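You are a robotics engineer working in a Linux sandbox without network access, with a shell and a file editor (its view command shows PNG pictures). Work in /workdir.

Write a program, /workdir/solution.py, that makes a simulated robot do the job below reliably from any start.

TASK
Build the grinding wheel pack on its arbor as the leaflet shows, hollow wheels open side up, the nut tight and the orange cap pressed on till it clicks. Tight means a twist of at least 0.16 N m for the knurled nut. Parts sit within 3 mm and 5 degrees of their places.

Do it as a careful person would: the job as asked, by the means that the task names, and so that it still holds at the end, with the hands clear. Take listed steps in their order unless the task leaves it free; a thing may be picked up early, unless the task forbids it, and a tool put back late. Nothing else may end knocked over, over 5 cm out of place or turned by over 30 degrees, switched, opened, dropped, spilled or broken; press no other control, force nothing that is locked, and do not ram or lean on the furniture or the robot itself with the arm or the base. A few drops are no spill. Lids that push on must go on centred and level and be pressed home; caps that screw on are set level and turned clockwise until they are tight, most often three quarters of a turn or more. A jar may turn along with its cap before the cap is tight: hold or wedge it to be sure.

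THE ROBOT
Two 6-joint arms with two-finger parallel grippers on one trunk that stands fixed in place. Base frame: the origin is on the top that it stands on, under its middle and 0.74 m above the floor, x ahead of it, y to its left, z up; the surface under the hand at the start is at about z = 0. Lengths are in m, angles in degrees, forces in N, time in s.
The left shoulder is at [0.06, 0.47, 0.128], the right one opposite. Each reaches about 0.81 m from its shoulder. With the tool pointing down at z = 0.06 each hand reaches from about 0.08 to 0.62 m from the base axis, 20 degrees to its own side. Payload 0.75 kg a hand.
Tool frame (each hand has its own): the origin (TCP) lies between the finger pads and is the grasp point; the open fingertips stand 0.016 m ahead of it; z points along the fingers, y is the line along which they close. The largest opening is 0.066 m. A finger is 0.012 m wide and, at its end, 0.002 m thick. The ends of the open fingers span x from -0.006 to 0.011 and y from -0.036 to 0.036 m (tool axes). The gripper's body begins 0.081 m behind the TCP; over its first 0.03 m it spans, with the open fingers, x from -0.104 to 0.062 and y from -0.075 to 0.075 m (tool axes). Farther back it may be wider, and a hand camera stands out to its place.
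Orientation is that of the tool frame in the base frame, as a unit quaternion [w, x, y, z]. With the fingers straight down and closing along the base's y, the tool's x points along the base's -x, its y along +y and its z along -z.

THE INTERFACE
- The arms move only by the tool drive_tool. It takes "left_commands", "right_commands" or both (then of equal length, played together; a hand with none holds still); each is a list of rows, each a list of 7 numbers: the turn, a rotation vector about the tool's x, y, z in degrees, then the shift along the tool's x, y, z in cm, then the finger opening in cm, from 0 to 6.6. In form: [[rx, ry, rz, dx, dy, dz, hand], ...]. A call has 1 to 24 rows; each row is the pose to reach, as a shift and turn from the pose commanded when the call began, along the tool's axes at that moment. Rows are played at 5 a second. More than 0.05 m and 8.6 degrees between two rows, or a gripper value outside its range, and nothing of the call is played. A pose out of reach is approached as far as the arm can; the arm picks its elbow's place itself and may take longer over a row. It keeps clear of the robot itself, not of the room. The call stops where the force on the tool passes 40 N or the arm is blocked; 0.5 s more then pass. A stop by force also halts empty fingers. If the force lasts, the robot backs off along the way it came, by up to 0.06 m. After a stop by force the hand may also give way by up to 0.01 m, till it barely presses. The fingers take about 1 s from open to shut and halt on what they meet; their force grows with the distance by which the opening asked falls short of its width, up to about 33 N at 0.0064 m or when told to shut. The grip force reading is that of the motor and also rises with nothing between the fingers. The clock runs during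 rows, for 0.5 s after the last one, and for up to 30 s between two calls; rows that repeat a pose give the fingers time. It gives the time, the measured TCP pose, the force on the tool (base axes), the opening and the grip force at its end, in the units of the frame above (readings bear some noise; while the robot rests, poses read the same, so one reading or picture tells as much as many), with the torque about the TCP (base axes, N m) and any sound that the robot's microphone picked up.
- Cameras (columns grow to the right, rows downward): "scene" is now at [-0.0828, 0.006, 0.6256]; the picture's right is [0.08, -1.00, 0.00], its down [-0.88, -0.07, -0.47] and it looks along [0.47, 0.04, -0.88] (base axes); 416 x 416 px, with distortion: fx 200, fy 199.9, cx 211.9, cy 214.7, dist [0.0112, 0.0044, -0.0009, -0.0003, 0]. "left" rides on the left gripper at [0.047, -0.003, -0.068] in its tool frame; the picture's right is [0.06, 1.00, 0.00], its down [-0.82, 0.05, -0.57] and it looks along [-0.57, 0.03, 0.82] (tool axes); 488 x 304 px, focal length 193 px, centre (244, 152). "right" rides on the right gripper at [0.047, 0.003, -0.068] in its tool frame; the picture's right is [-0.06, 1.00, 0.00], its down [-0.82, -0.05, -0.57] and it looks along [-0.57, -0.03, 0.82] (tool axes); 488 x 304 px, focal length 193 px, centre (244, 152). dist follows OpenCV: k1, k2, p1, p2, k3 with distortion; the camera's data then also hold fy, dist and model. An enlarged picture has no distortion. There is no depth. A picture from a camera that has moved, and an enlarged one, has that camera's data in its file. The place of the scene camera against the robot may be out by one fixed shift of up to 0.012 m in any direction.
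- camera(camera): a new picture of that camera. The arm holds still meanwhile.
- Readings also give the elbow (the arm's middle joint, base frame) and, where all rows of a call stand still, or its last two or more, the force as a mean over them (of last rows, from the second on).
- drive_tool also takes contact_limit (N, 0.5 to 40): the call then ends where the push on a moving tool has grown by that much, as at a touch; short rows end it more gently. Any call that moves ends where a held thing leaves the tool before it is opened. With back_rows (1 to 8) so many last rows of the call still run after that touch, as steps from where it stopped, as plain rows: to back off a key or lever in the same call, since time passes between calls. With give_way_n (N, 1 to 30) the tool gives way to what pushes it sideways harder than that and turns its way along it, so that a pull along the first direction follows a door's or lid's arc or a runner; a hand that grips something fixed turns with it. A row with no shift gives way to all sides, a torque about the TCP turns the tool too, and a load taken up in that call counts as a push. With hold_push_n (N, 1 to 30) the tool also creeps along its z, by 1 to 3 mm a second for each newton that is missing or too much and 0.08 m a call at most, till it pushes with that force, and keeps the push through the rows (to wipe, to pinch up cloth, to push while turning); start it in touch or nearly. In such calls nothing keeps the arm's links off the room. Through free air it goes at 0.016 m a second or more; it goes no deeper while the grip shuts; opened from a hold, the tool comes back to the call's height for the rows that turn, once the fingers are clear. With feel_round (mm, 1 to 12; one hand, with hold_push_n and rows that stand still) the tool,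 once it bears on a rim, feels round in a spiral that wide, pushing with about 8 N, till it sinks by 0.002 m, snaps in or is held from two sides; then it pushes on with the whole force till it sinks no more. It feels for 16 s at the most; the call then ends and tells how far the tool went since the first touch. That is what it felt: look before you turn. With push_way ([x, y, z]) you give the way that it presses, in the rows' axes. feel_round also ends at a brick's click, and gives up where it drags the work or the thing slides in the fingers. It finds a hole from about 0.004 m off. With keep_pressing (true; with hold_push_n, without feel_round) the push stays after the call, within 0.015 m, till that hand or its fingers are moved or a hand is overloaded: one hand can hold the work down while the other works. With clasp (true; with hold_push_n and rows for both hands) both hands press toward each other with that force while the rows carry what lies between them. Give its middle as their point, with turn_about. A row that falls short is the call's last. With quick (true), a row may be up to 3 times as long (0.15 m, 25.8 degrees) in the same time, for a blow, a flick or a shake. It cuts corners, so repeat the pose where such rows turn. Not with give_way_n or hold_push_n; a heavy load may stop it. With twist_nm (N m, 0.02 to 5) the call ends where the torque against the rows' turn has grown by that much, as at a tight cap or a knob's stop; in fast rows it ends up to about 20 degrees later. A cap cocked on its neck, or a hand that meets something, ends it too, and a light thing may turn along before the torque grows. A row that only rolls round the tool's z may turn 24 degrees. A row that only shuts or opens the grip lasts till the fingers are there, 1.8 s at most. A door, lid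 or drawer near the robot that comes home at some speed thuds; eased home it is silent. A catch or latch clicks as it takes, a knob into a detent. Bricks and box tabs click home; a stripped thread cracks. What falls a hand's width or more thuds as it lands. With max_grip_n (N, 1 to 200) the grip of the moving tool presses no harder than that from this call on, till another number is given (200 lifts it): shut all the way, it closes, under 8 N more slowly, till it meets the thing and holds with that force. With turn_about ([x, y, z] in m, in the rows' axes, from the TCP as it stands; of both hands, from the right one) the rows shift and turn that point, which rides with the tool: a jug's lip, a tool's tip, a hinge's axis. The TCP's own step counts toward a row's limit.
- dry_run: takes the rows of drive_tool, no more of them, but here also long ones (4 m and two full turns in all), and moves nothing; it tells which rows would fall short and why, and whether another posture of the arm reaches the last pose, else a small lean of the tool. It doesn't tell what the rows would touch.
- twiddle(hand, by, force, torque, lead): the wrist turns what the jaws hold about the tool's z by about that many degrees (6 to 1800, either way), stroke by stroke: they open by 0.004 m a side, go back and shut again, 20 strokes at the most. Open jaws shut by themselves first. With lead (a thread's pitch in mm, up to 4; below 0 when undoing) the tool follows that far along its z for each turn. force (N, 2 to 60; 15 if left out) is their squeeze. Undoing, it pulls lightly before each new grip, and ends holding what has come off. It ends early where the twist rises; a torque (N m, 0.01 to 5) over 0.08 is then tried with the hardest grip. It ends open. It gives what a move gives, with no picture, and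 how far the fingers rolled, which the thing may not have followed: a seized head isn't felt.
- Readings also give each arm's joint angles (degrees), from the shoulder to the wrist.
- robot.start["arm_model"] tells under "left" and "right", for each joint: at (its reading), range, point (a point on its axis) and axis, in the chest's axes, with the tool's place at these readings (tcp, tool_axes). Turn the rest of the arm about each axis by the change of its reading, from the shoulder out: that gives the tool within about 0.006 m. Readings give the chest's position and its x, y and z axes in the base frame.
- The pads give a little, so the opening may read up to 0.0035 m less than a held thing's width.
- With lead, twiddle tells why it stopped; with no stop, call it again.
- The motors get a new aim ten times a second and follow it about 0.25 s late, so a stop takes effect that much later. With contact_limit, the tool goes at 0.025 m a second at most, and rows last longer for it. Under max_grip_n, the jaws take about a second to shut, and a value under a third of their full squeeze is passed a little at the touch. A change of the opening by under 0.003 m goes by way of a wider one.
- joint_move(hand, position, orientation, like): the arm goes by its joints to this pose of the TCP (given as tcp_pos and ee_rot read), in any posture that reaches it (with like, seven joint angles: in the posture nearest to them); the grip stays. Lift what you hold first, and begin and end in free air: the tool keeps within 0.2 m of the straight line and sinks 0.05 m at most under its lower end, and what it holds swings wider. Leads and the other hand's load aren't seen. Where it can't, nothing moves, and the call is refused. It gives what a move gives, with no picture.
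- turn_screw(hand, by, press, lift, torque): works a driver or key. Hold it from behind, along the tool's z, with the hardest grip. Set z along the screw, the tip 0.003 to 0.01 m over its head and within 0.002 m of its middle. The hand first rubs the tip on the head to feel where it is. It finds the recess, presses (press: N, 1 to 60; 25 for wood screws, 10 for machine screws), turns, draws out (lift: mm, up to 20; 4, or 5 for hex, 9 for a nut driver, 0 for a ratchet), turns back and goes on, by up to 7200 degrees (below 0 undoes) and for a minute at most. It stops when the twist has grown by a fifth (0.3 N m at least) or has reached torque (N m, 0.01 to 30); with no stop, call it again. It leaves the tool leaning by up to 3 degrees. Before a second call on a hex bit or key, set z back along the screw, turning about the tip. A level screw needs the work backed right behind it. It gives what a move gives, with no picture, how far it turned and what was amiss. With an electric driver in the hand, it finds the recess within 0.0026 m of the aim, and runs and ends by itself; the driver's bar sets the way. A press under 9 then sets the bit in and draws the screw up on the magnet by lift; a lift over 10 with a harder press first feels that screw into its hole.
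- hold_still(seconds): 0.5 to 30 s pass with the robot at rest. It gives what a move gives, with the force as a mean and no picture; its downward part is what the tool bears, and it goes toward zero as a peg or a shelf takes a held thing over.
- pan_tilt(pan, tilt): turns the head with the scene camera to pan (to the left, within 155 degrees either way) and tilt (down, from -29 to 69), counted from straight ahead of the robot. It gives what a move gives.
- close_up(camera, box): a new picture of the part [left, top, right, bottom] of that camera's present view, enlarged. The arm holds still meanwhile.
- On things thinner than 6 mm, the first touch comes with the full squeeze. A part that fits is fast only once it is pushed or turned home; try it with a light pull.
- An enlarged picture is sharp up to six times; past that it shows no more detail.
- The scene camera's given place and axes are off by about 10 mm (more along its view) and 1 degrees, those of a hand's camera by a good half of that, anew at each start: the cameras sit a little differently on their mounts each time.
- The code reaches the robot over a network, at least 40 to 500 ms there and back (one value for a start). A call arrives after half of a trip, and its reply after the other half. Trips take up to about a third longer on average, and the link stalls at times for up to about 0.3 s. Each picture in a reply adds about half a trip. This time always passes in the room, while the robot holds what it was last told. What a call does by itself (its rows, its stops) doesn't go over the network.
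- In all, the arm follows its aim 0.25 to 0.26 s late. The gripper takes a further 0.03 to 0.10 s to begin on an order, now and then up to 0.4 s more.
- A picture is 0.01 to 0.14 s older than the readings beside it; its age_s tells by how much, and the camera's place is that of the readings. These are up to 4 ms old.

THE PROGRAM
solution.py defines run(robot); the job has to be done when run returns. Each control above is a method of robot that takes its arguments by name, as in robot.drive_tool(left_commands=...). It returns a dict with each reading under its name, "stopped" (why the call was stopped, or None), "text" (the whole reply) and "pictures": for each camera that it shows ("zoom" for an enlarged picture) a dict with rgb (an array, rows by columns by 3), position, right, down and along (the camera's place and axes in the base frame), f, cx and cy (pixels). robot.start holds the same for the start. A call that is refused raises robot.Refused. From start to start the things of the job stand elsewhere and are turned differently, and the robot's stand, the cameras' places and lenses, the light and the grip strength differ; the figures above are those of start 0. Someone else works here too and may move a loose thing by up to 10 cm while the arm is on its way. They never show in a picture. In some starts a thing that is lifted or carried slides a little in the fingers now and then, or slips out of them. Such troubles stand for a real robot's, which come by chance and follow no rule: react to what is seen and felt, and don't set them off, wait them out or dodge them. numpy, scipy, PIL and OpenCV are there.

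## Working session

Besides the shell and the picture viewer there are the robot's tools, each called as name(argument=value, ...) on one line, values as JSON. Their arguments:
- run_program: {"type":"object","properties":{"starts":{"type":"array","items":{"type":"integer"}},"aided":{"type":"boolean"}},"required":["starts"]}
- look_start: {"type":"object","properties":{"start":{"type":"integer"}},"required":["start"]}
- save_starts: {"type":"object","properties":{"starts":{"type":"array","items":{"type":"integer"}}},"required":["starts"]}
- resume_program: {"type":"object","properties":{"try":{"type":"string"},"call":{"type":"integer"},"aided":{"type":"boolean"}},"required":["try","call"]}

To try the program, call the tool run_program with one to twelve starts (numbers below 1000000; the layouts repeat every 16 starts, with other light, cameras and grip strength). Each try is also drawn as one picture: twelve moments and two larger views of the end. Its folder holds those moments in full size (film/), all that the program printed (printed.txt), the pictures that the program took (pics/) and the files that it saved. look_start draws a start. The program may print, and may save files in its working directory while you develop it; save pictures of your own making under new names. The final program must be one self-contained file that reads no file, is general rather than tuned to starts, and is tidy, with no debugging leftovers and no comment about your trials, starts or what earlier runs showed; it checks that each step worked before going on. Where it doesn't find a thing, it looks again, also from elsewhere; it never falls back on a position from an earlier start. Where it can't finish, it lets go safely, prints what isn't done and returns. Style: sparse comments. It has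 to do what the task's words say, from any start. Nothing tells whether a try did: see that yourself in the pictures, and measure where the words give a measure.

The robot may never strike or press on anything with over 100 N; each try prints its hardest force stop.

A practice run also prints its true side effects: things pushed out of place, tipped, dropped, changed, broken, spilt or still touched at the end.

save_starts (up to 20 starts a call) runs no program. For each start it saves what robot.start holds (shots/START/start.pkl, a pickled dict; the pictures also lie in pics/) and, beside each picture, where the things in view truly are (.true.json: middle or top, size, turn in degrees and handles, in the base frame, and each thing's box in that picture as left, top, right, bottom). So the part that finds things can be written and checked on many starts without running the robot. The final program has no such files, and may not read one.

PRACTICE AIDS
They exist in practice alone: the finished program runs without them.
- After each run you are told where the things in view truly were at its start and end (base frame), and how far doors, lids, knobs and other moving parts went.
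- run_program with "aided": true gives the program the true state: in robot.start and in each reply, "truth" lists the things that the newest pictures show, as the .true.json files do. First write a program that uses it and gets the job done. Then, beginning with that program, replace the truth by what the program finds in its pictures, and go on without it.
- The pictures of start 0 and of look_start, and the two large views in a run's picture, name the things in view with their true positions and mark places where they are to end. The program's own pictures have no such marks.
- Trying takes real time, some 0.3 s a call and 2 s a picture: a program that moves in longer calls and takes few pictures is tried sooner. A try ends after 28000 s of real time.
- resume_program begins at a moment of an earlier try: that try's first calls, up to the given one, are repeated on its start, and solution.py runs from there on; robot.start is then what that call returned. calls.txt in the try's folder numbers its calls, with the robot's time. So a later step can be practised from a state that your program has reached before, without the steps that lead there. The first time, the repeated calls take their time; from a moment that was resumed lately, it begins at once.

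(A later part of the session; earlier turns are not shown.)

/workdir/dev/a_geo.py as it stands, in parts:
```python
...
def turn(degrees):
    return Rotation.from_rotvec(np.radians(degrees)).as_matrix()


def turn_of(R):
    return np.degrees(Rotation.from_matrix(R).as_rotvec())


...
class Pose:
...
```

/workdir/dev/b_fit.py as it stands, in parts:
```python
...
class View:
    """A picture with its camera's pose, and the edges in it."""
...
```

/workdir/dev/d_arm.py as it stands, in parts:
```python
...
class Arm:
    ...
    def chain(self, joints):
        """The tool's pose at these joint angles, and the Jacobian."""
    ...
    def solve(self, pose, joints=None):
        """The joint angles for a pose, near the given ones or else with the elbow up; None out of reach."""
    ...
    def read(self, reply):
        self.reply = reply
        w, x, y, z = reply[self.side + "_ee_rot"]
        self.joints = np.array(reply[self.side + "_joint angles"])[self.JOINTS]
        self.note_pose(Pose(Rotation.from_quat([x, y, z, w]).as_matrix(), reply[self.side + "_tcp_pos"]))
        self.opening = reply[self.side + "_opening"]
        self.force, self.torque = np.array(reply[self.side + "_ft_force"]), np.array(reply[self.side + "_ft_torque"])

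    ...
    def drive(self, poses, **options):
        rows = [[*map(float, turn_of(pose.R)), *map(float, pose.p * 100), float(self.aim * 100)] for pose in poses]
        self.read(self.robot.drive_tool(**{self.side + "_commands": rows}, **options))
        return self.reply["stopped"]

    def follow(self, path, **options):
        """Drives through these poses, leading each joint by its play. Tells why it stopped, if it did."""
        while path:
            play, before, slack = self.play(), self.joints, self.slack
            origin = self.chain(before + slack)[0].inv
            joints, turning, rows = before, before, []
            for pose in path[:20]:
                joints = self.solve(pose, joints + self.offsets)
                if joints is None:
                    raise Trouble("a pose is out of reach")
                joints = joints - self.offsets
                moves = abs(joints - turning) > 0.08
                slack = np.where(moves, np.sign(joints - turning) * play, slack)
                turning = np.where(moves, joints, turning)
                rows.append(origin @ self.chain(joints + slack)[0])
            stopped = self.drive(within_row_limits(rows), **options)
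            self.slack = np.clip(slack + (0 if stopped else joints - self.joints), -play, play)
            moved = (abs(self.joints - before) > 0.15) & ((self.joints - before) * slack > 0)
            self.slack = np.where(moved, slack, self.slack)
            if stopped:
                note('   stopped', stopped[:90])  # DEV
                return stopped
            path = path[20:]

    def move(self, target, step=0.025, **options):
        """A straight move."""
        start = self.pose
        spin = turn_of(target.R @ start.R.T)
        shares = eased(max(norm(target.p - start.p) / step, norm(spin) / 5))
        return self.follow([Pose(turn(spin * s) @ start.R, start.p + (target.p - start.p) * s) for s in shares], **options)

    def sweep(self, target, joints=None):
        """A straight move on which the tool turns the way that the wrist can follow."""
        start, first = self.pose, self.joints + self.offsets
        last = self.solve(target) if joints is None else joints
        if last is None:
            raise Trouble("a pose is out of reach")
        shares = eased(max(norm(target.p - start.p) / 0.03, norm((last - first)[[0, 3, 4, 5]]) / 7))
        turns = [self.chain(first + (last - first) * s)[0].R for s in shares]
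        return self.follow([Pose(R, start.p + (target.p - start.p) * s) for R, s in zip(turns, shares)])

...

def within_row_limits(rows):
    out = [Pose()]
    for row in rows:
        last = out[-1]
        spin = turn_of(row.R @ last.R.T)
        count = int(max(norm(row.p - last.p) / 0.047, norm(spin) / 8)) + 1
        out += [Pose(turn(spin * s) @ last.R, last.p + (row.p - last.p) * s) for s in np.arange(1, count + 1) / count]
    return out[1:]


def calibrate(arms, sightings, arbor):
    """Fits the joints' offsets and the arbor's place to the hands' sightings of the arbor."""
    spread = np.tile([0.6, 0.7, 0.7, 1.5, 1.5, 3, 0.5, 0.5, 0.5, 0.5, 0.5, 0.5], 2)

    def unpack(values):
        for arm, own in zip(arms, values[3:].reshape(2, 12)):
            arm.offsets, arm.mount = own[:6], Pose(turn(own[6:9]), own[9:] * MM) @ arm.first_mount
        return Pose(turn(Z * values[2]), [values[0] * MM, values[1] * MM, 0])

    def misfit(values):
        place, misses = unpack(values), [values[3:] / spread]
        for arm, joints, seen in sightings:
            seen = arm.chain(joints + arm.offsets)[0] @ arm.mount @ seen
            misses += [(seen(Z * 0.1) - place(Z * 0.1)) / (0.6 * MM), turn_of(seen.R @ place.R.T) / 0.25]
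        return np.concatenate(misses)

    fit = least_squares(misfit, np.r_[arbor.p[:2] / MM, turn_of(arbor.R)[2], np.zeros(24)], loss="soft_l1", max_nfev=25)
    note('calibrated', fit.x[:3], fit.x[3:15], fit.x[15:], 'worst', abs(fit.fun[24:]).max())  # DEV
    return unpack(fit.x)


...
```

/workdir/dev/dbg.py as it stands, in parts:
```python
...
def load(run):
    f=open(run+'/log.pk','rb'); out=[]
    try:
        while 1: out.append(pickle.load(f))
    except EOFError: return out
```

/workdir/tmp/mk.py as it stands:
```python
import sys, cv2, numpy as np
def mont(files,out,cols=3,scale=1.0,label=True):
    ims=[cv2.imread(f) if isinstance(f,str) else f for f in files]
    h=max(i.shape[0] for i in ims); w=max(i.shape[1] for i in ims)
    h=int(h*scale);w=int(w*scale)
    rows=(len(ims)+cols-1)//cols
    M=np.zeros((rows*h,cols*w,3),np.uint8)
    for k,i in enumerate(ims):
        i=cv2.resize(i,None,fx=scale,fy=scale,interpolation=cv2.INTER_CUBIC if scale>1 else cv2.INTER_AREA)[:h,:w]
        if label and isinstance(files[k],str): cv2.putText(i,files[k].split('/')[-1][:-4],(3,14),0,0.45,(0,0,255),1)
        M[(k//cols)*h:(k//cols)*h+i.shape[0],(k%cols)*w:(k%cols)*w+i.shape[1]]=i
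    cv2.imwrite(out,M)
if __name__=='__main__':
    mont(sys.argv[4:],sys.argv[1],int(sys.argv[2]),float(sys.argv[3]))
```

```bash
cd /workdir && python3 - <<'EOF'
s=open('dev/d_arm.py').read()
s=s.replace('''        while path:
            play''','''        path = list(path)
        while path:
            play''')
s=s.replace('''            joints, turning, rows = before, before, []
            for pose in path[:20]:
                joints = self.solve(pose, joints + self.offsets)
''','''            joints, turning, rows = before, before, [Pose()]
            while path and len(rows) < 21:
                joints = self.solve(path.pop(0), joints + self.offsets)
''')
s=s.replace('''                rows.append(origin @ self.chain(joints + slack)[0])
            stopped = self.drive(within_row_limits(rows), **options)''','''                rows += between(rows[-1], origin @ self.chain(joints + slack)[0], 0.047, 8)
            stopped = self.drive(rows[1:], **options)''')
s=s.replace('''                return stopped
            path = path[20:]
''','''                return stopped
''')
a=s.index('def within_row_limits'); b=s.index('def calibrate')
s=s[:a]+'''def between(start, end, step, degrees, spacing=lambda steps: np.linspace(0, 1, int(steps) + 2)[1:]):
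    spin = turn_of(end.R @ start.R.T)
    shares = spacing(max(norm(end.p - start.p) / step, norm(spin) / degrees))
    return [Pose(turn(spin * s) @ start.R, start.p + (end.p - start.p) * s) for s in shares]


'''+s[b:]
a=s.index('        start = self.pose\n        spin'); b=s.index('    def sweep')
s=s[:a]+'        return self.follow(between(self.pose, target, step, 5, eased), **options)\n\n'+s[b:]
s=s.replace("norm((last - first)[[0, 3, 4, 5]]) / 7))","abs(last - first).max() / 6))")
open('dev/d_arm.py','w').write(s)
EOF
```

```text
(no output)
```

run_program(starts=[15,0,13], aided=true)

```text
start 15: the program ran to its end; ended at 113 s after 64 calls; force stops 0; side effects: none; picture: runs/011_start15/film.png
truly, at the start (base frame, m): back flange middle [0.171, -0.114, 0.023], turned -104.0 degrees; flat grinding wheel middle [0.175, 0.126, 0.023], turned -76.0 degrees; short spacer middle [0.213, 0.301, 0.023], turned -76.0 degrees; pointed grinding wheel middle [0.233, 0.223, 0.023], turned -76.0 degrees; long spacer middle [0.375, -0.098, 0.01], turned 90.0 degrees; dish grinding wheel middle [0.086, 0.25, 0.012], turned 105.0 degrees; short spacer middle [0.229, -0.212, 0.023], turned -104.0 degrees; cup grinding wheel middle [0.052, -0.315, 0.01], turned -101.0 degrees; clamp collar middle [0.155, 0.204, 0.023], turned -76.0 degrees; knurled nut middle [0.258, -0.269, 0.017], turned 68.0 degrees; thread cap middle [0.349, -0.037, 0.008], turned 121.0 degrees; peg board middle [0.194, 0.214, 0.012], turned -76.0 degrees; wheel pack leaflet middle [0.515, 0.111, 0.133], turned -89.0 degrees; peg board middle [0.19, -0.202, 0.012], turned -104.0 degrees
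truly, at the end (base frame, m): back flange middle [0.171, -0.114, 0.023], turned -104.0 degrees; flat grinding wheel middle [0.175, 0.126, 0.023], turned -76.0 degrees; short spacer middle [0.213, 0.301, 0.023], turned -76.0 degrees; pointed grinding wheel middle [0.233, 0.223, 0.023], turned -76.0 degrees; long spacer middle [0.375, -0.098, 0.01], turned 90.0 degrees; dish grinding wheel middle [0.086, 0.25, 0.012], turned 105.0 degrees; short spacer middle [0.229, -0.212, 0.023], turned -104.0 degrees; cup grinding wheel middle [0.052, -0.315, 0.01], turned -101.0 degrees; clamp collar middle [0.155, 0.204, 0.023], turned -76.0 degrees; knurled nut middle [0.258, -0.269, 0.017], turned 68.0 degrees; thread cap middle [0.349, -0.037, 0.008], turned 121.0 degrees; peg board middle [0.194, 0.214, 0.012], turned -76.0 degrees; peg board middle [0.19, -0.202, 0.012], turned -104.0 degrees; work shorts middle [0.139, -0.752, 0.032], its own corners (two of the hem, then the upper outer ends) [[0.095, -0.744, 0.001], [0.105, -0.857, 0.001], [0.214, -0.866, 0.006], [0.235, -0.745, 0.002]], the middle of its top edge [0.172, -0.827, 0.001], 19% lying open; shipping label middle [0.425, 0.755, 0.075], turned -90.0 degrees; label feeder middle [0.451, 0.755, 0.038], turned -90.0 degrees

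start 0: the program ran to its end; ended at 91 s after 64 calls; force stops 0; side effects: none; picture: runs/011_start0/film.png
truly, at the start (base frame, m): back flange middle [0.315, -0.136, 0.023], turned -93.0 degrees; flat grinding wheel middle [0.182, 0.151, 0.023], turned -109.0 degrees; short spacer middle [0.31, 0.276, 0.023], turned -109.0 degrees; pointed grinding wheel middle [0.284, 0.2, 0.023], turned -109.0 degrees; long spacer middle [0.337, -0.01, 0.01], turned -91.0 degrees; dish grinding wheel middle [0.207, 0.38, 0.007], turned 31.0 degrees; short spacer middle [0.391, -0.22, 0.023], turned -93.0 degrees; cup grinding wheel middle [0.138, -0.193, 0.01], turned 29.0 degrees; clamp collar middle [0.208, 0.226, 0.023], turned -109.0 degrees; knurled nut middle [0.178, -0.316, 0.01], turned 24.0 degrees; thread cap middle [0.274, -0.097, 0.013], turned -17.0 degrees; peg board middle [0.246, 0.213, 0.012], turned -109.0 degrees; peg board middle [0.351, -0.218, 0.012], turned -93.0 degrees; wheel pack leaflet middle [0.575, -0.007, 0.133], turned -97.0 degrees
truly, at the end (base frame, m): back flange middle [0.315, -0.136, 0.023], turned -93.0 degrees; flat grinding wheel middle [0.182, 0.151, 0.023], turned -109.0 degrees; short spacer middle [0.31, 0.276, 0.023], turned -109.0 degrees; pointed grinding wheel middle [0.284, 0.2, 0.023], turned -109.0 degrees; long spacer middle [0.337, -0.01, 0.01], turned -91.0 degrees; dish grinding wheel middle [0.207, 0.38, 0.007], turned 31.0 degrees; short spacer middle [0.391, -0.22, 0.023], turned -93.0 degrees; cup grinding wheel middle [0.138, -0.193, 0.01], turned 29.0 degrees; clamp collar middle [0.208, 0.226, 0.023], turned -109.0 degrees; knurled nut middle [0.178, -0.316, 0.01], turned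 24.0 degrees; thread cap middle [0.274, -0.097, 0.013], turned -17.0 degrees; peg board middle [0.246, 0.213, 0.012], turned -109.0 degrees; peg board middle [0.351, -0.218, 0.012], turned -93.0 degrees; work shorts middle [0.14, -0.752, 0.032], its own corners (two of the hem, then the upper outer ends) [[0.095, -0.744, 0.001], [0.106, -0.857, 0.001], [0.215, -0.866, 0.006], [0.235, -0.745, 0.002]], the middle of its top edge [0.172, -0.827, 0.001], 19% lying open; shipping label middle [0.425, 0.755, 0.075], turned -90.0 degrees; label feeder middle [0.451, 0.755, 0.038], turned -90.0 degrees

start 13: the program ran to its end; ended at 89 s after 63 calls; force stops 0; side effects: none; picture: runs/011_start13/film.png
truly, at the start (base frame, m): back flange middle [0.204, -0.168, 0.023], turned -76.0 degrees; flat grinding wheel middle [0.226, 0.089, 0.023], turned -67.0 degrees; short spacer middle [0.238, 0.268, 0.023], turned -67.0 degrees; pointed grinding wheel middle [0.269, 0.194, 0.023], turned -67.0 degrees; long spacer middle [0.322, -0.109, 0.015], turned -128.0 degrees; dish grinding wheel middle [0.149, 0.277, 0.015], turned 90.0 degrees; short spacer middle [0.301, -0.227, 0.023], turned -76.0 degrees; cup grinding wheel middle [0.173, -0.313, 0.01], turned 136.0 degrees; clamp collar middle [0.195, 0.163, 0.023], turned -67.0 degrees; knurled nut middle [0.297, -0.047, 0.02], turned 107.0 degrees; thread cap middle [0.4, -0.225, 0.008], turned -39.0 degrees; peg board middle [0.262, -0.236, 0.012], turned -76.0 degrees; peg board middle [0.232, 0.179, 0.012], turned -67.0 degrees; wheel pack leaflet middle [0.591, -0.09, 0.133], turned -100.0 degrees
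truly, at the end (base frame, m): back flange middle [0.204, -0.168, 0.023], turned -76.0 degrees; flat grinding wheel middle [0.226, 0.089, 0.023], turned -67.0 degrees; short spacer middle [0.238, 0.268, 0.023], turned -67.0 degrees; pointed grinding wheel middle [0.269, 0.194, 0.023], turned -67.0 degrees; long spacer middle [0.322, -0.109, 0.015], turned -128.0 degrees; dish grinding wheel middle [0.149, 0.277, 0.015], turned 90.0 degrees; short spacer middle [0.301, -0.227, 0.023], turned -76.0 degrees; cup grinding wheel middle [0.173, -0.313, 0.01], turned 136.0 degrees; clamp collar middle [0.195, 0.163, 0.023], turned -67.0 degrees; knurled nut middle [0.297, -0.047, 0.02], turned 107.0 degrees; thread cap middle [0.4, -0.225, 0.008], turned -39.0 degrees; peg board middle [0.262, -0.236, 0.012], turned -76.0 degrees; peg board middle [0.232, 0.179, 0.012], turned -67.0 degrees; work shorts middle [0.14, -0.752, 0.032], its own corners (two of the hem, then the upper outer ends) [[0.095, -0.744, 0.001], [0.106, -0.857, 0.001], [0.215, -0.866, 0.006], [0.235, -0.745, 0.002]], the middle of its top edge [0.172, -0.827, 0.001], 19% lying open; label feeder middle [0.451, 0.755, 0.038], turned -90.0 degrees
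```

```bash
cd /workdir && cat > tmp/ds.py <<'EOF'
import sys,glob,pickle; sys.path.insert(0,'/workdir/dev'); sys.path.insert(0,'/workdir/tmp')
from d_arm import *
from mk import mont
from tools import draw
np.set_printoptions(precision=1,suppress=True,linewidth=200)
def mkview(d):
    v=View(d,Pose(d['R'],d['p'])); v.free=np.float32(d['free']); return v
def get(run,name): return pickle.load(open(glob.glob(f'{run}/keep/*_{name}.pkl')[0],'rb'))
NAMES={'flat grinding wheel':1,'pointed grinding wheel':3,'dish grinding wheel':5,'cup grinding wheel':7,'thread cap':10,'back flange':0,'short spacer':2,'long spacer':4,'clamp collar':8,'knurled nut':9}
EOF
grep -h "calibrated\|scene\|head" runs/011_start0/out.txt | tail -2;  grep -h "calibrated\|scene\|head" runs/011_start13/out.txt | tail -2
python3 - <<'EOF'
import sys; sys.path.insert(0,'/workdir/tmp')
from ds import *
T=get('runs/011_start15','tiles'); mont([T[i]['rgb'][...,::-1].copy() for i in [8,9,10,11,4,5,6,7,0,1,2,3]],'tmp/a.png',4,1.0)
ims=[]
for s in(15,0,13):
    for t,z,h in get(f'runs/011_start{s}','hover'):
        ims+=[cv2.resize(z['rgb'][70:346,70:346,::-1],(250,250)),cv2.resize(h['rgb'][52:252,144:344,::-1],(250,250))]
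mont(ims,'tmp/b.png',6)
EOF
```

```text
[22 39s] calibrated [265.3  -7.5   1.4] [-1.3  0.   0.5  0.1  3.4 -2.2  0.1 -0.1  0.   0.1 -0.  -0. ] [-0.2 -0.1  0.3  2.5 -0.9 -3.  -0.2 -0.1 -0.1  0.2 -0.   0. ] worst 4.46
[24 47s] head [ 9.9  4.3 -4.6] [ 0.5 -0.6  1.4]
[22 39s] calibrated [269.2  -9.5  -0.5] [-0.4 -0.3  0.5  0.4 -0.1  2.8  0.5 -0.3 -0.1  0.3 -0.1  0. ] [-2.  -0.6  0.5  3.6  0.9 -1.5 -0.3 -0.  -0.   1.1 -0.   0. ] worst 1.33
[24 46s] head [ 15.9  15.9 -22.6] [ 0.6 -0.8 -0.4]
```

View /workdir/tmp/a.png

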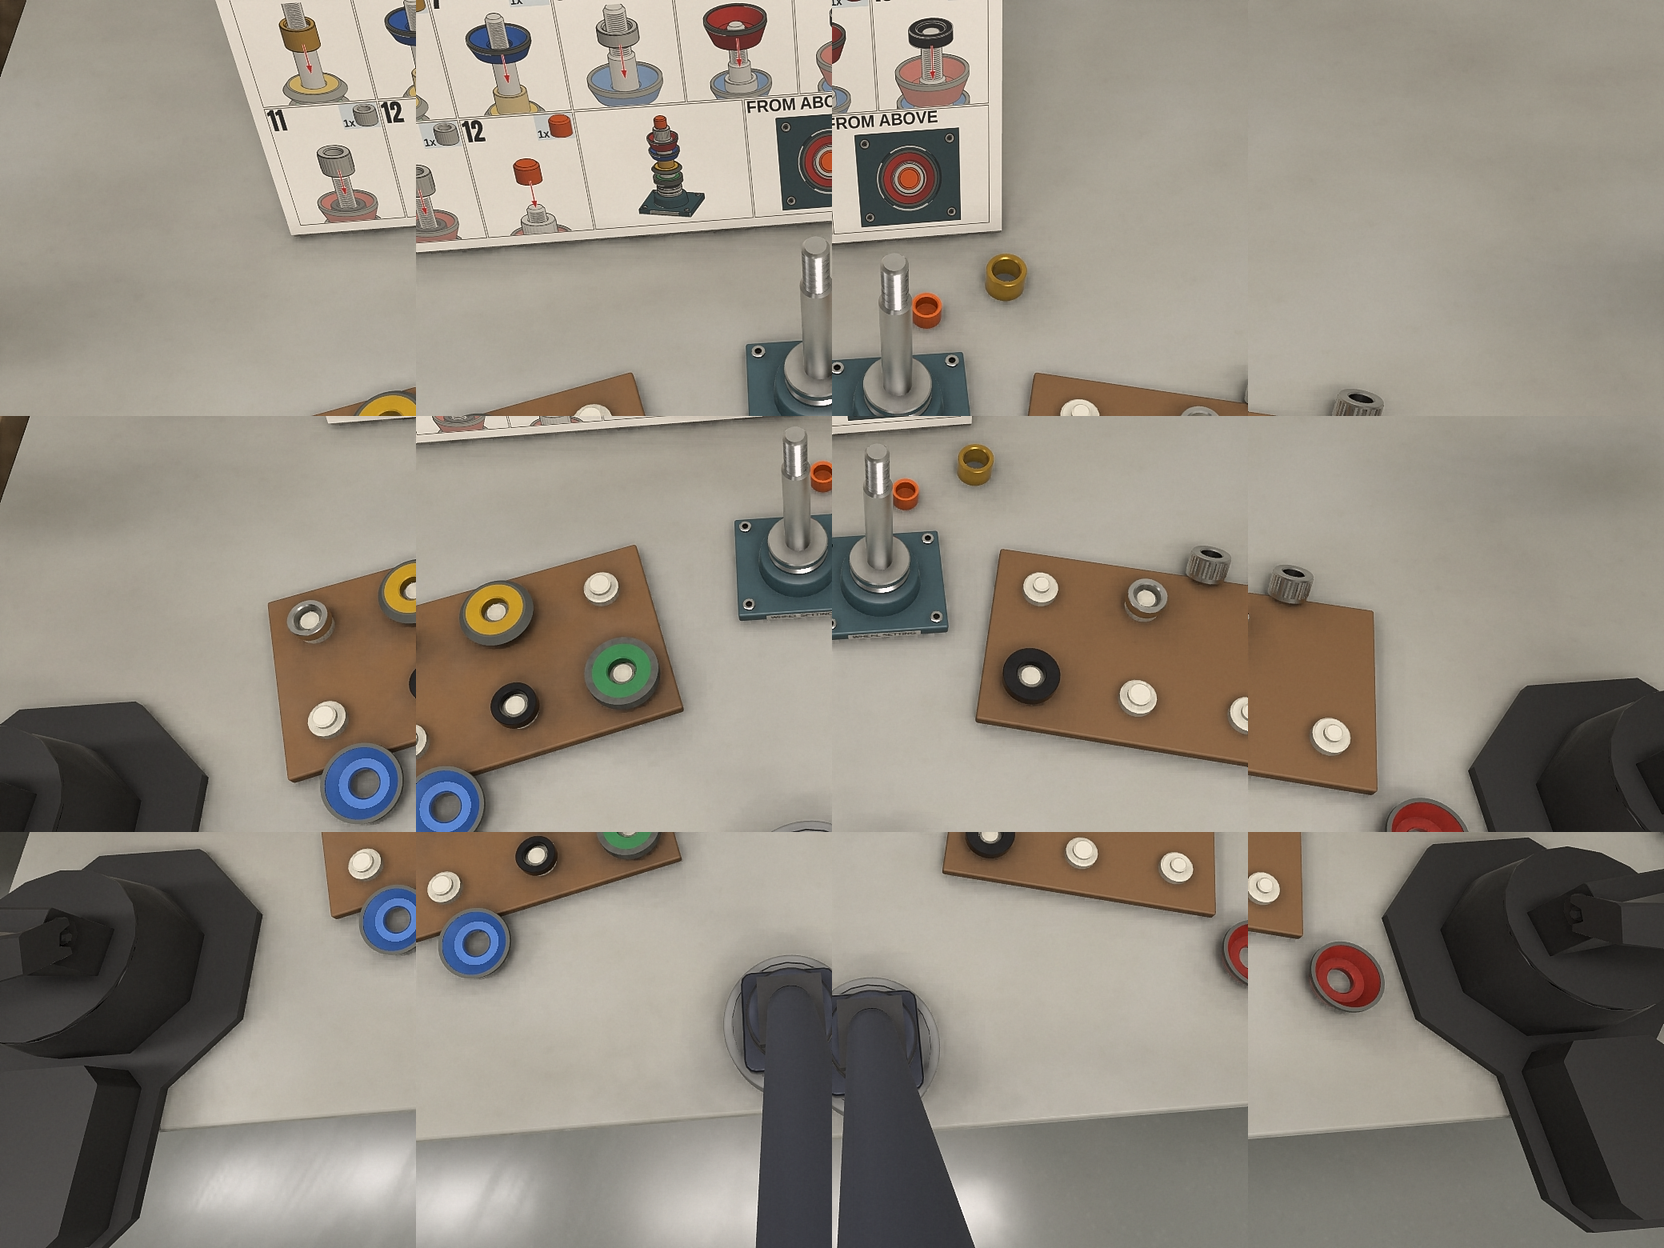

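View /workdir/tmp/b.png

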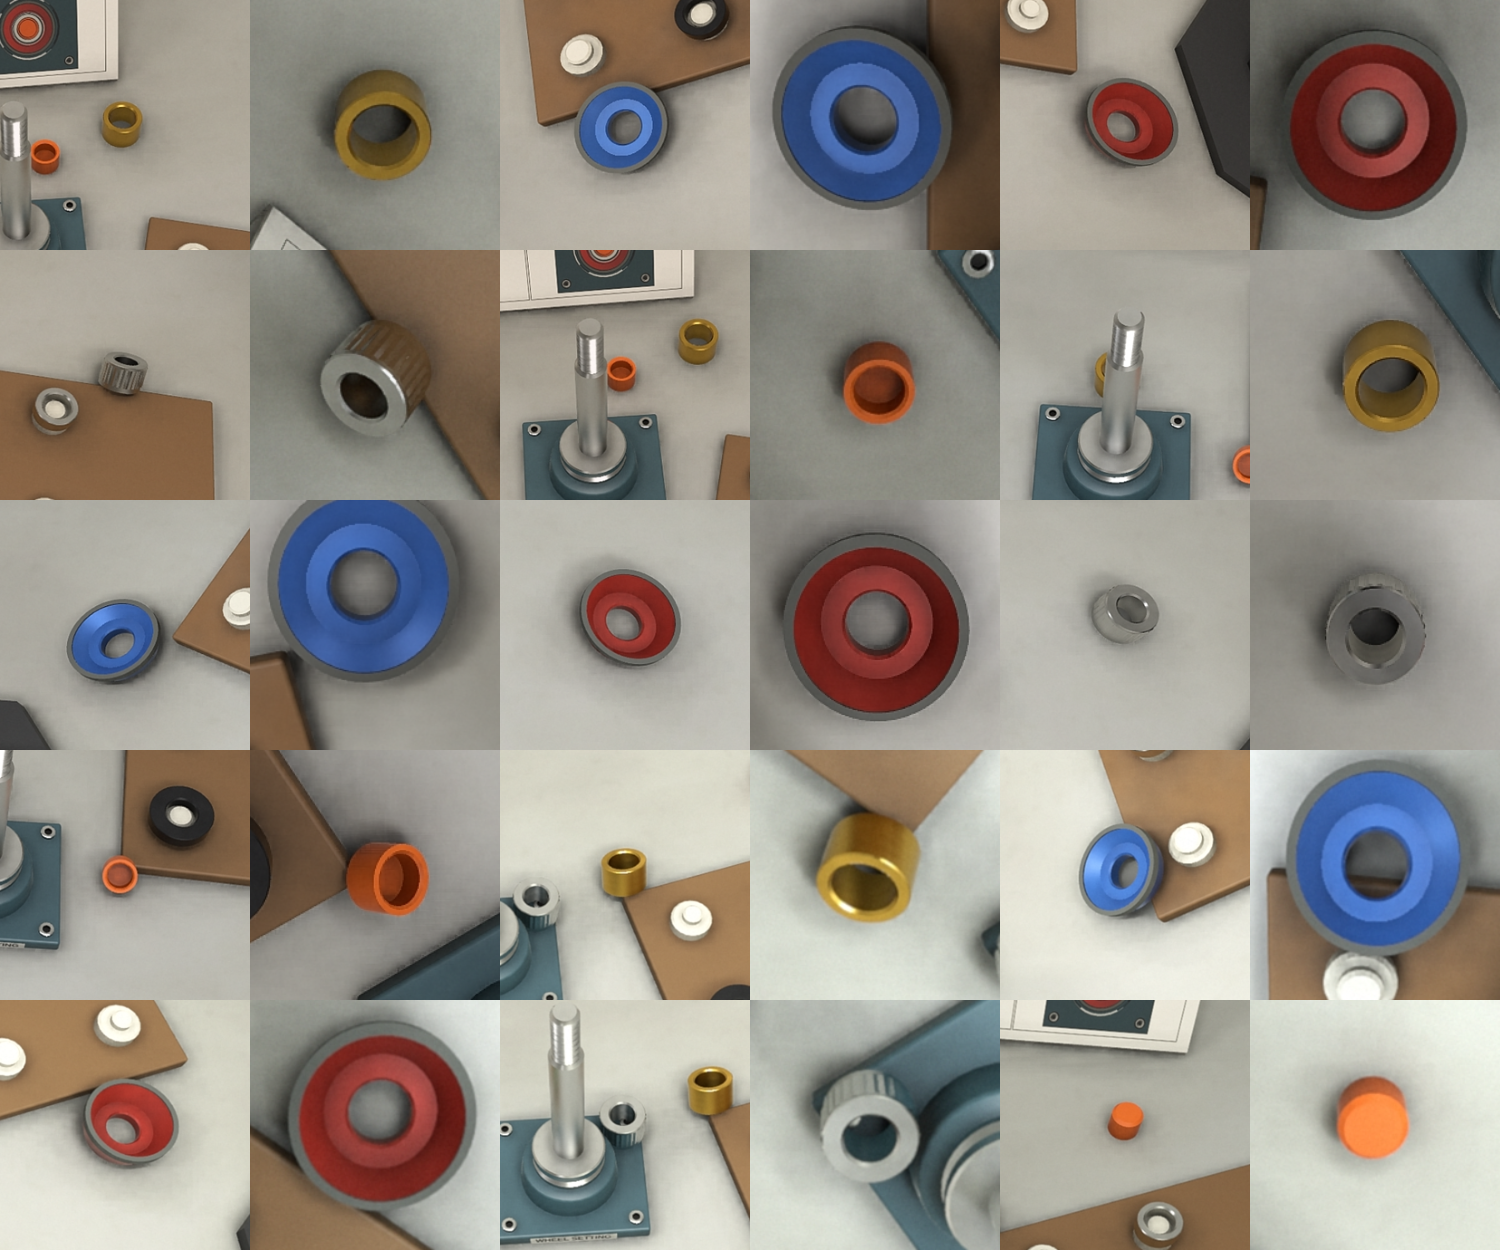

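```bash
cd /workdir && cat runs/011_start0/out.txt | cut -c1-200; python3 tmp/mk.py tmp/a.png 3 0.55 runs/011_start0/dbg/*arb*
```

```text
[2 3s] mount left [-2.5 -2.3  2.7] [ 0.5  0.1 -0.3] 0.81
[4 7s] mount right [-1.4 -1.4  1.3] [-0.   0.3 -0.4] 0.9
[7 7s] scene arbor [255. -18.   2.] [-0.5  0.6  0. ] 0.63
[8 12s] at [ 3.4 -2.  -7.8]
[9 12s] left [268.8 -35.    6.5] [-3.3 -1.8  2.4] 0.65
[9 12s] calibrated [256.6 -13.8   2.2] [ 0.   0.2  0.3  0.4  3.1 -0.1  0.   0.2  0.   0.   0.  -0. ] [-0. -0.  0.  0.  0. -0. -0.  0.  0. -0.  0.  0.] worst 0.13
[10 15s] at [-2.3  1.6 -2.5]
[11 15s] left [253.3 -16.5  -0.3] [-0.5  0.2  2.3] 0.62
[11 15s] calibrated [255.1 -13.5   0.3] [-0.   0.2  0.2  0.2  3.3 -2.   0.2  0.   0.   0.  -0.  -0. ] [-0. -0.  0. -0.  0. -0.  0.  0. -0. -0.  0.  0.] worst 0.52
[13 21s] at [ 0.9  1.4 -0. ]
[14 21s] left [254.9 -14.4  -0. ] [-0.3  0.1  0.4] 0.65
[14 21s] calibrated [254.9 -12.8   0.1] [-0.   0.2  0.2  0.2  3.5 -2.2  0.1 -0.1  0.1  0.1 -0.  -0. ] [-0.  0. -0. -0. -0. -0. -0. -0. -0.  0.  0.  0.] worst 0.62
[16 29s] at [-0.6 -1.6 -5.8]
[17 29s] right [280.2 -20.5   0.6] [-1.6 -1.1 -1.3] 0.48
[17 29s] calibrated [267.3  -7.3   1.6] [-1.5  0.2  0.3  0.1  3.5 -2.3  0.2 -0.1  0.1  0.1 -0.  -0. ] [ 0.3 -0.   0.2  1.6 -0.9 -2.4 -0.  -0.3 -0.1  0.   0.   0. ] worst 0.64
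[18 33s] at [ 4.   2.2 -1.4]
[19 33s] right [267.4  -8.9  -0.2] [-0.9 -0.9  1.2] 0.68
[19 33s] calibrated [268.9  -5.9   1.8] [-1.7  0.   0.5  0.1  3.4 -2.2  0.1 -0.1  0.1  0.1 -0.  -0. ] [-0.2 -0.1  0.2  1.9 -1.5 -3.2 -0.2  0.4 -0.1 -0.1  0.1  0. ] worst 1.86
[21 39s] at [ 0.1 -0.7  0.6]
[22 39s] right [271.7  -6.5   0.2] [-0.2 -1.4  1.5] 0.67
[22 39s] calibrated [265.3  -7.5   1.4] [-1.3  0.   0.5  0.1  3.4 -2.2  0.1 -0.1  0.   0.1 -0.  -0. ] [-0.2 -0.1  0.3  2.5 -0.9 -3.  -0.2 -0.1 -0.1  0.2 -0.   0. ] worst 4.46
[24 47s] head [ 9.9  4.3 -4.6] [ 0.5 -0.6  1.4]
```

run_program(starts=[1,2,5,8,9,10,14,6], aided=true)

```text
start 1: the program ran to its end; ended at 85 s after 63 calls; force stops 0; side effects: none; picture: runs/012_start1/film.png
truly, at the start (base frame, m): back flange middle [0.17, -0.161, 0.023], turned -93.0 degrees; flat grinding wheel middle [0.166, 0.153, 0.023], turned -98.0 degrees; short spacer middle [0.266, 0.301, 0.023], turned -98.0 degrees; pointed grinding wheel middle [0.256, 0.221, 0.023], turned -98.0 degrees; long spacer middle [0.103, 0.0, 0.01], turned -140.0 degrees; dish grinding wheel middle [0.203, 0.364, 0.012], turned 51.0 degrees; short spacer middle [0.245, -0.246, 0.023], turned -93.0 degrees; cup grinding wheel middle [0.293, -0.068, 0.01], turned -162.0 degrees; clamp collar middle [0.177, 0.232, 0.023], turned -98.0 degrees; knurled nut middle [0.05, -0.142, 0.01], turned 34.0 degrees; thread cap middle [0.237, -0.294, 0.018], turned -137.0 degrees; peg board middle [0.205, -0.243, 0.012], turned -93.0 degrees; shipping label middle [0.325, 0.755, 0.075], turned -90.0 degrees; wheel pack leaflet middle [0.472, 0.046, 0.133], turned -96.0 degrees; label feeder middle [0.351, 0.755, 0.038], turned -90.0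 degrees; peg board middle [0.216, 0.227, 0.012], turned -98.0 degrees
truly, at the end (base frame, m): back flange middle [0.17, -0.161, 0.023], turned -93.0 degrees; flat grinding wheel middle [0.166, 0.153, 0.023], turned -98.0 degrees; short spacer middle [0.266, 0.301, 0.023], turned -98.0 degrees; pointed grinding wheel middle [0.256, 0.221, 0.023], turned -98.0 degrees; long spacer middle [0.103, 0.0, 0.01], turned -140.0 degrees; dish grinding wheel middle [0.203, 0.364, 0.012], turned 51.0 degrees; short spacer middle [0.245, -0.246, 0.023], turned -93.0 degrees; cup grinding wheel middle [0.293, -0.068, 0.01], turned -162.0 degrees; clamp collar middle [0.177, 0.232, 0.023], turned -98.0 degrees; knurled nut middle [0.05, -0.142, 0.01], turned 34.0 degrees; thread cap middle [0.237, -0.294, 0.018], turned -137.0 degrees; peg board middle [0.205, -0.243, 0.012], turned -93.0 degrees; peg board middle [0.216, 0.227, 0.012], turned -98.0 degrees; shipping label middle [0.325, 0.755, 0.075], turned -90.0 degrees; label feeder middle [0.351, 0.755, 0.038], turned -90.0 degrees

start 2: the program ran to its end; ended at 101 s after 65 calls; force stops 0; side effects: none; picture: runs/012_start2/film.png
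truly, at the start (base frame, m): back flange middle [0.071, -0.119, 0.023], turned -105.0 degrees; flat grinding wheel middle [0.104, 0.141, 0.023], turned -111.0 degrees; short spacer middle [0.237, 0.261, 0.023], turned -111.0 degrees; pointed grinding wheel middle [0.208, 0.187, 0.023], turned -111.0 degrees; long spacer middle [0.176, 0.312, 0.023], turned -57.0 degrees; dish grinding wheel middle [-0.006, 0.257, 0.007], turned 54.0 degrees; short spacer middle [0.128, -0.217, 0.023], turned -105.0 degrees; cup grinding wheel middle [0.26, -0.236, 0.01], turned -51.0 degrees; clamp collar middle [0.133, 0.216, 0.023], turned -111.0 degrees; knurled nut middle [0.174, -0.158, 0.02], turned 111.0 degrees; thread cap middle [0.062, -0.28, 0.018], turned 15.0 degrees; wheel pack leaflet middle [0.442, 0.013, 0.133], turned -85.0 degrees; peg board middle [0.171, 0.201, 0.012], turned -111.0 degrees; peg board middle [0.09, -0.207, 0.012], turned -105.0 degrees
truly, at the end (base frame, m): back flange middle [0.071, -0.119, 0.023], turned -105.0 degrees; flat grinding wheel middle [0.104, 0.141, 0.023], turned -111.0 degrees; short spacer middle [0.237, 0.261, 0.023], turned -111.0 degrees; pointed grinding wheel middle [0.208, 0.187, 0.023], turned -111.0 degrees; long spacer middle [0.176, 0.312, 0.023], turned -57.0 degrees; dish grinding wheel middle [-0.006, 0.257, 0.007], turned 54.0 degrees; short spacer middle [0.128, -0.217, 0.023], turned -105.0 degrees; cup grinding wheel middle [0.26, -0.236, 0.01], turned -51.0 degrees; clamp collar middle [0.133, 0.216, 0.023], turned -111.0 degrees; knurled nut middle [0.174, -0.158, 0.02], turned 111.0 degrees; thread cap middle [0.062, -0.28, 0.018], turned 15.0 degrees; shipping label middle [0.275, 0.755, 0.075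], turned -90.0 degrees; peg board middle [0.171, 0.201, 0.012], turned -111.0 degrees; label feeder middle [0.301, 0.755, 0.038], turned -90.0 degrees; peg board middle [0.09, -0.207, 0.012], turned -105.0 degrees

start 5: the program ran to its end; ended at 86 s after 63 calls; force stops 0; side effects: none; picture: runs/012_start5/film.png
truly, at the start (base frame, m): back flange middle [0.286, -0.139, 0.023], turned -91.0 degrees; flat grinding wheel middle [0.233, 0.091, 0.023], turned -87.0 degrees; short spacer middle [0.305, 0.255, 0.023], turned -87.0 degrees; pointed grinding wheel middle [0.309, 0.175, 0.023], turned -87.0 degrees; long spacer middle [0.388, 0.273, 0.01], turned -12.0 degrees; dish grinding wheel middle [0.143, 0.279, 0.007], turned 86.0 degrees; short spacer middle [0.364, -0.221, 0.023], turned -91.0 degrees; cup grinding wheel middle [0.188, -0.359, 0.01], turned -168.0 degrees; clamp collar middle [0.229, 0.171, 0.023], turned -87.0 degrees; knurled nut middle [0.289, -0.052, 0.02], turned -39.0 degrees; thread cap middle [0.396, -0.039, 0.008], turned 177.0 degrees; peg board middle [0.269, 0.173, 0.012], turned -87.0 degrees; peg board middle [0.324, -0.22, 0.012], turned -91.0 degrees; work shorts middle [0.139, -0.752, 0.032], its own corners (two of the hem, then the upper outer ends) [[0.095, -0.744, 0.001], [0.105, -0.857, 0.001], [0.214, -0.866, 0.006], [0.235, -0.745, 0.002]], the middle of its top edge [0.172, -0.827, 0.001], 19% lying open
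truly, at the end (base frame, m): back flange middle [0.286, -0.139, 0.023], turned -91.0 degrees; flat grinding wheel middle [0.233, 0.091, 0.023], turned -87.0 degrees; short spacer middle [0.305, 0.255, 0.023], turned -87.0 degrees; pointed grinding wheel middle [0.309, 0.175, 0.023], turned -87.0 degrees; long spacer middle [0.388, 0.273, 0.01], turned -12.0 degrees; dish grinding wheel middle [0.143, 0.279, 0.007], turned 86.0 degrees; short spacer middle [0.364, -0.221, 0.023], turned -91.0 degrees; cup grinding wheel middle [0.188, -0.359, 0.01], turned -168.0 degrees; clamp collar middle [0.229, 0.171, 0.023], turned -87.0 degrees; knurled nut middle [0.289, -0.052, 0.02], turned -39.0 degrees; thread cap middle [0.396, -0.039, 0.008], turned 177.0 degrees; peg board middle [0.324, -0.22, 0.012], turned -91.0 degrees; peg board middle [0.269, 0.173, 0.012], turned -87.0 degrees; work shorts middle [0.139, -0.752, 0.032], its own corners (two of the hem, then the upper outer ends) [[0.095, -0.744, 0.001], [0.105, -0.857, 0.001], [0.214, -0.866, 0.006], [0.235, -0.745, 0.002]], the middle of its top edge [0.172, -0.827, 0.001], 19% lying open; shipping label middle [0.425, 0.755, 0.075], turned -90.0 degrees; label feeder middle [0.451, 0.755, 0.038], turned -90.0 degrees

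start 8: the program ran to its end; ended at 117 s after 63 calls; force stops 0; side effects: none; picture: runs/012_start8/film.png
truly, at the start (base frame, m): back flange middle [0.039, -0.181, 0.023], turned -74.0 degrees; flat grinding wheel middle [0.078, 0.134, 0.023], turned -99.0 degrees; short spacer middle [0.182, 0.279, 0.023], turned -99.0 degrees; pointed grinding wheel middle [0.17, 0.2, 0.023], turned -99.0 degrees; long spacer middle [0.253, -0.133, 0.01], turned -80.0 degrees; dish grinding wheel middle [0.114, 0.325, 0.018], turned -116.0 degrees; short spacer middle [0.139, -0.235, 0.023], turned -74.0 degrees; cup grinding wheel middle [0.221, 0.024, 0.01], turned 45.0 degrees; clamp collar middle [0.091, 0.213, 0.023], turned -99.0 degrees; knurled nut middle [0.0, 0.152, 0.01], turned 83.0 degrees; thread cap middle [0.092, -0.088, 0.008], turned -6.0 degrees; wheel pack leaflet middle [0.438, 0.053, 0.133], turned -88.0 degrees; shipping label middle [0.275, 0.755, 0.075], turned -90.0 degrees; peg board middle [0.1, -0.246, 0.012], turned -74.0 degrees; label feeder middle [0.301, 0.755, 0.038], turned -90.0 degrees; peg board middle [0.13, 0.207, 0.012], turned -99.0 degrees
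truly, at the end (base frame, m): back flange middle [0.039, -0.181, 0.023], turned -74.0 degrees; flat grinding wheel middle [0.078, 0.134, 0.023], turned -99.0 degrees; short spacer middle [0.182, 0.279, 0.023], turned -99.0 degrees; pointed grinding wheel middle [0.17, 0.2, 0.023], turned -99.0 degrees; long spacer middle [0.253, -0.133, 0.01], turned -80.0 degrees; dish grinding wheel middle [0.114, 0.325, 0.018], turned -116.0 degrees; short spacer middle [0.139, -0.235, 0.023], turned -74.0 degrees; cup grinding wheel middle [0.221, 0.024, 0.01], turned 45.0 degrees; clamp collar middle [0.091, 0.213, 0.023], turned -99.0 degrees; knurled nut middle [0.0, 0.152, 0.01], turned 83.0 degrees; thread cap middle [0.092, -0.088, 0.008], turned -6.0 degrees; peg board middle [0.1, -0.246, 0.012], turned -74.0 degrees; shipping label middle [0.275, 0.755, 0.075], turned -90.0 degrees; peg board middle [0.13, 0.207, 0.012], turned -99.0 degrees; label feeder middle [0.301, 0.755, 0.038], turned -90.0 degrees

start 9: the program ran to its end; ended at 103 s after 63 calls; force stops 0; side effects: none; picture: runs/012_start9/film.png
truly, at the start (base frame, m): back flange middle [0.105, -0.096, 0.023], turned -102.0 degrees; flat grinding wheel middle [0.201, 0.161, 0.023], turned -90.0 degrees; short spacer middle [0.282, 0.32, 0.023], turned -90.0 degrees; pointed grinding wheel middle [0.281, 0.24, 0.023], turned -90.0 degrees; long spacer middle [0.164, -0.015, 0.015], turned -175.0 degrees; dish grinding wheel middle [0.112, 0.223, 0.007], turned 5.0 degrees; short spacer middle [0.167, -0.191, 0.023], turned -102.0 degrees; cup grinding wheel middle [0.347, 0.007, 0.01], turned -157.0 degrees; clamp collar middle [0.201, 0.241, 0.023], turned -90.0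 degrees; knurled nut middle [0.344, 0.076, 0.01], turned -163.0 degrees; thread cap middle [0.055, -0.299, 0.008], turned 58.0 degrees; peg board middle [0.241, 0.241, 0.012], turned -90.0 degrees; peg board middle [0.128, -0.183, 0.012], turned -102.0 degrees; wheel pack leaflet middle [0.532, -0.033, 0.133], turned -85.0 degrees
truly, at the end (base frame, m): back flange middle [0.105, -0.096, 0.023], turned -102.0 degrees; flat grinding wheel middle [0.201, 0.161, 0.023], turned -90.0 degrees; short spacer middle [0.282, 0.32, 0.023], turned -90.0 degrees; pointed grinding wheel middle [0.281, 0.24, 0.023], turned -90.0 degrees; long spacer middle [0.164, -0.015, 0.015], turned -175.0 degrees; dish grinding wheel middle [0.112, 0.223, 0.007], turned 5.0 degrees; short spacer middle [0.167, -0.191, 0.023], turned -102.0 degrees; cup grinding wheel middle [0.347, 0.007, 0.01], turned -157.0 degrees; clamp collar middle [0.201, 0.241, 0.023], turned -90.0 degrees; knurled nut middle [0.344, 0.076, 0.01], turned -163.0 degrees; thread cap middle [0.055, -0.299, 0.008], turned 58.0 degrees; peg board middle [0.241, 0.241, 0.012], turned -90.0 degrees; work shorts middle [0.089, -0.702, 0.032], its own corners (two of the hem, then the upper outer ends) [[0.045, -0.694, 0.001], [0.055, -0.807, 0.001], [0.164, -0.816, 0.006], [0.185, -0.695, 0.002]], the middle of its top edge [0.122, -0.777, 0.001], 19% lying open; peg board middle [0.128, -0.183, 0.012], turned -102.0 degrees; shipping label middle [0.375, 0.805, 0.075], turned -90.0 degrees; label feeder middle [0.401, 0.805, 0.038], turned -90.0 degrees

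start 10: the program ran to its end; ended at 85 s after 64 calls; force stops 0; side effects: none; picture: runs/012_start10/film.png
truly, at the start (base frame, m): back flange middle [0.135, -0.144, 0.023], turned -77.0 degrees; flat grinding wheel middle [0.23, 0.104, 0.023], turned -93.0 degrees; short spacer middle [0.318, 0.26, 0.023], turned -93.0 degrees; pointed grinding wheel middle [0.314, 0.18, 0.023], turned -93.0 degrees; long spacer middle [0.393, -0.033, 0.01], turned 91.0 degrees; dish grinding wheel middle [0.284, 0.345, 0.007], turned -88.0 degrees; short spacer middle [0.231, -0.204, 0.023], turned -77.0 degrees; cup grinding wheel middle [0.139, -0.316, 0.021], turned -85.0 degrees; clamp collar middle [0.234, 0.184, 0.023], turned -93.0 degrees; knurled nut middle [0.234, -0.339, 0.01], turned 144.0 degrees; thread cap middle [0.372, -0.194, 0.008], turned -179.0 degrees; peg board middle [0.274, 0.182, 0.012], turned -93.0 degrees; peg board middle [0.192, -0.213, 0.012], turned -77.0 degrees; wheel pack leaflet middle [0.572, -0.076, 0.133], turned -100.0 degrees
truly, at the end (base frame, m): back flange middle [0.135, -0.144, 0.023], turned -77.0 degrees; flat grinding wheel middle [0.23, 0.104, 0.023], turned -93.0 degrees; short spacer middle [0.318, 0.26, 0.023], turned -93.0 degrees; pointed grinding wheel middle [0.314, 0.18, 0.023], turned -93.0 degrees; long spacer middle [0.393, -0.033, 0.01], turned 91.0 degrees; dish grinding wheel middle [0.284, 0.345, 0.007], turned -88.0 degrees; short spacer middle [0.231, -0.204, 0.023], turned -77.0 degrees; cup grinding wheel middle [0.139, -0.316, 0.021], turned -85.0 degrees; clamp collar middle [0.234, 0.184, 0.023], turned -93.0 degrees; knurled nut middle [0.234, -0.339, 0.01],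 turned 144.0 degrees; thread cap middle [0.372, -0.194, 0.008], turned -179.0 degrees; peg board middle [0.192, -0.213, 0.012], turned -77.0 degrees; peg board middle [0.274, 0.182, 0.012], turned -93.0 degrees; work shorts middle [0.139, -0.752, 0.032], its own corners (two of the hem, then the upper outer ends) [[0.095, -0.744, 0.001], [0.105, -0.857, 0.001], [0.214, -0.866, 0.006], [0.235, -0.745, 0.002]], the middle of its top edge [0.172, -0.827, 0.001], 19% lying open

start 14: the program ran to its end; ended at 93 s after 64 calls; force stops 0; side effects: none; picture: runs/012_start14/film.png
truly, at the start (base frame, m): back flange middle [0.151, -0.134, 0.023], turned -107.0 degrees; flat grinding wheel middle [0.083, 0.098, 0.023], turned -94.0 degrees; short spacer middle [0.174, 0.252, 0.023], turned -94.0 degrees; pointed grinding wheel middle [0.168, 0.172, 0.023], turned -94.0 degrees; long spacer middle [0.062, 0.338, 0.01], turned 30.0 degrees; dish grinding wheel middle [0.174, 0.031, 0.014], turned 116.0 degrees; short spacer middle [0.204, -0.234, 0.023], turned -107.0 degrees; cup grinding wheel middle [0.236, -0.055, 0.01], turned -7.0 degrees; clamp collar middle [0.088, 0.178, 0.023], turned -94.0 degrees; knurled nut middle [0.106, -0.333, 0.016], turned 88.0 degrees; thread cap middle [0.025, -0.184, 0.008], turned -104.0 degrees; peg board middle [0.128, 0.175, 0.012], turned -94.0 degrees; peg board middle [0.166, -0.223, 0.012], turned -107.0 degrees; wheel pack leaflet middle [0.444, -0.047, 0.133], turned -89.0 degrees
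truly, at the end (base frame, m): back flange middle [0.151, -0.134, 0.023], turned -107.0 degrees; flat grinding wheel middle [0.083, 0.098, 0.023], turned -94.0 degrees; short spacer middle [0.174, 0.252, 0.023], turned -94.0 degrees; pointed grinding wheel middle [0.168, 0.172, 0.023], turned -94.0 degrees; long spacer middle [0.062, 0.338, 0.01], turned 30.0 degrees; dish grinding wheel middle [0.174, 0.031, 0.014], turned 116.0 degrees; short spacer middle [0.204, -0.234, 0.023], turned -107.0 degrees; cup grinding wheel middle [0.236, -0.055, 0.01], turned -7.0 degrees; clamp collar middle [0.088, 0.178, 0.023], turned -94.0 degrees; knurled nut middle [0.106, -0.333, 0.016], turned 88.0 degrees; thread cap middle [0.025, -0.184, 0.008], turned -104.0 degrees; peg board middle [0.166, -0.223, 0.012], turned -107.0 degrees; shipping label middle [0.275, 0.755, 0.075], turned -90.0 degrees; label feeder middle [0.301, 0.755, 0.038], turned -90.0 degrees; peg board middle [0.128, 0.175, 0.012], turned -94.0 degrees

start 6: the program ran to its end; ended at 81 s after 62 calls; force stops 0; side effects: none; picture: runs/012_start6/film.png
truly, at the start (base frame, m): back flange middle [0.157, -0.093, 0.023], turned -87.0 degrees; flat grinding wheel middle [0.194, 0.194, 0.023], turned -93.0 degrees; short spacer middle [0.283, 0.349, 0.023], turned -93.0 degrees; pointed grinding wheel middle [0.279, 0.269, 0.023], turned -93.0 degrees; long spacer middle [0.386, 0.165, 0.01], turned -102.0 degrees; dish grinding wheel middle [0.411, 0.281, 0.007], turned 148.0 degrees; short spacer middle [0.24, -0.169, 0.023], turned -87.0 degrees; cup grinding wheel middle [0.367, 0.01, 0.01], turned 89.0 degrees; clamp collar middle [0.199, 0.274, 0.023], turned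 -93.0 degrees; knurled nut middle [0.111, -0.2, 0.01], turned 12.0 degrees; thread cap middle [0.379, -0.065, 0.008], turned -60.0 degrees; peg board middle [0.239, 0.272, 0.012], turned -93.0 degrees; work shorts middle [0.139, -0.702, 0.032], its own corners (two of the hem, then the upper outer ends) [[0.095, -0.694, 0.001], [0.105, -0.807, 0.001], [0.214, -0.816, 0.006], [0.235, -0.695, 0.002]], the middle of its top edge [0.172, -0.777, 0.001], 19% lying open; wheel pack leaflet middle [0.567, 0.01, 0.133], turned -93.0 degrees; peg board middle [0.2, -0.171, 0.012], turned -87.0 degrees
truly, at the end (base frame, m): back flange middle [0.157, -0.093, 0.023], turned -87.0 degrees; flat grinding wheel middle [0.194, 0.194, 0.023], turned -93.0 degrees; short spacer middle [0.283, 0.349, 0.023], turned -93.0 degrees; pointed grinding wheel middle [0.279, 0.269, 0.023], turned -93.0 degrees; long spacer middle [0.386, 0.165, 0.01], turned -102.0 degrees; dish grinding wheel middle [0.411, 0.281, 0.007], turned 148.0 degrees; short spacer middle [0.24, -0.169, 0.023], turned -87.0 degrees; cup grinding wheel middle [0.367, 0.01, 0.01], turned 89.0 degrees; clamp collar middle [0.199, 0.274, 0.023], turned -93.0 degrees; knurled nut middle [0.111, -0.2, 0.01], turned 12.0 degrees; thread cap middle [0.379, -0.065, 0.008], turned -60.0 degrees; peg board middle [0.239, 0.272, 0.012], turned -93.0 degrees; work shorts middle [0.139, -0.702, 0.032], its own corners (two of the hem, then the upper outer ends) [[0.095, -0.694, 0.001], [0.105, -0.807, 0.001], [0.214, -0.816, 0.006], [0.235, -0.695, 0.002]], the middle of its top edge [0.172, -0.777, 0.001], 19% lying open; peg board middle [0.2, -0.171, 0.012], turned -87.0 degrees; shipping label middle [0.425, 0.805, 0.075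], turned -90.0 degrees
```

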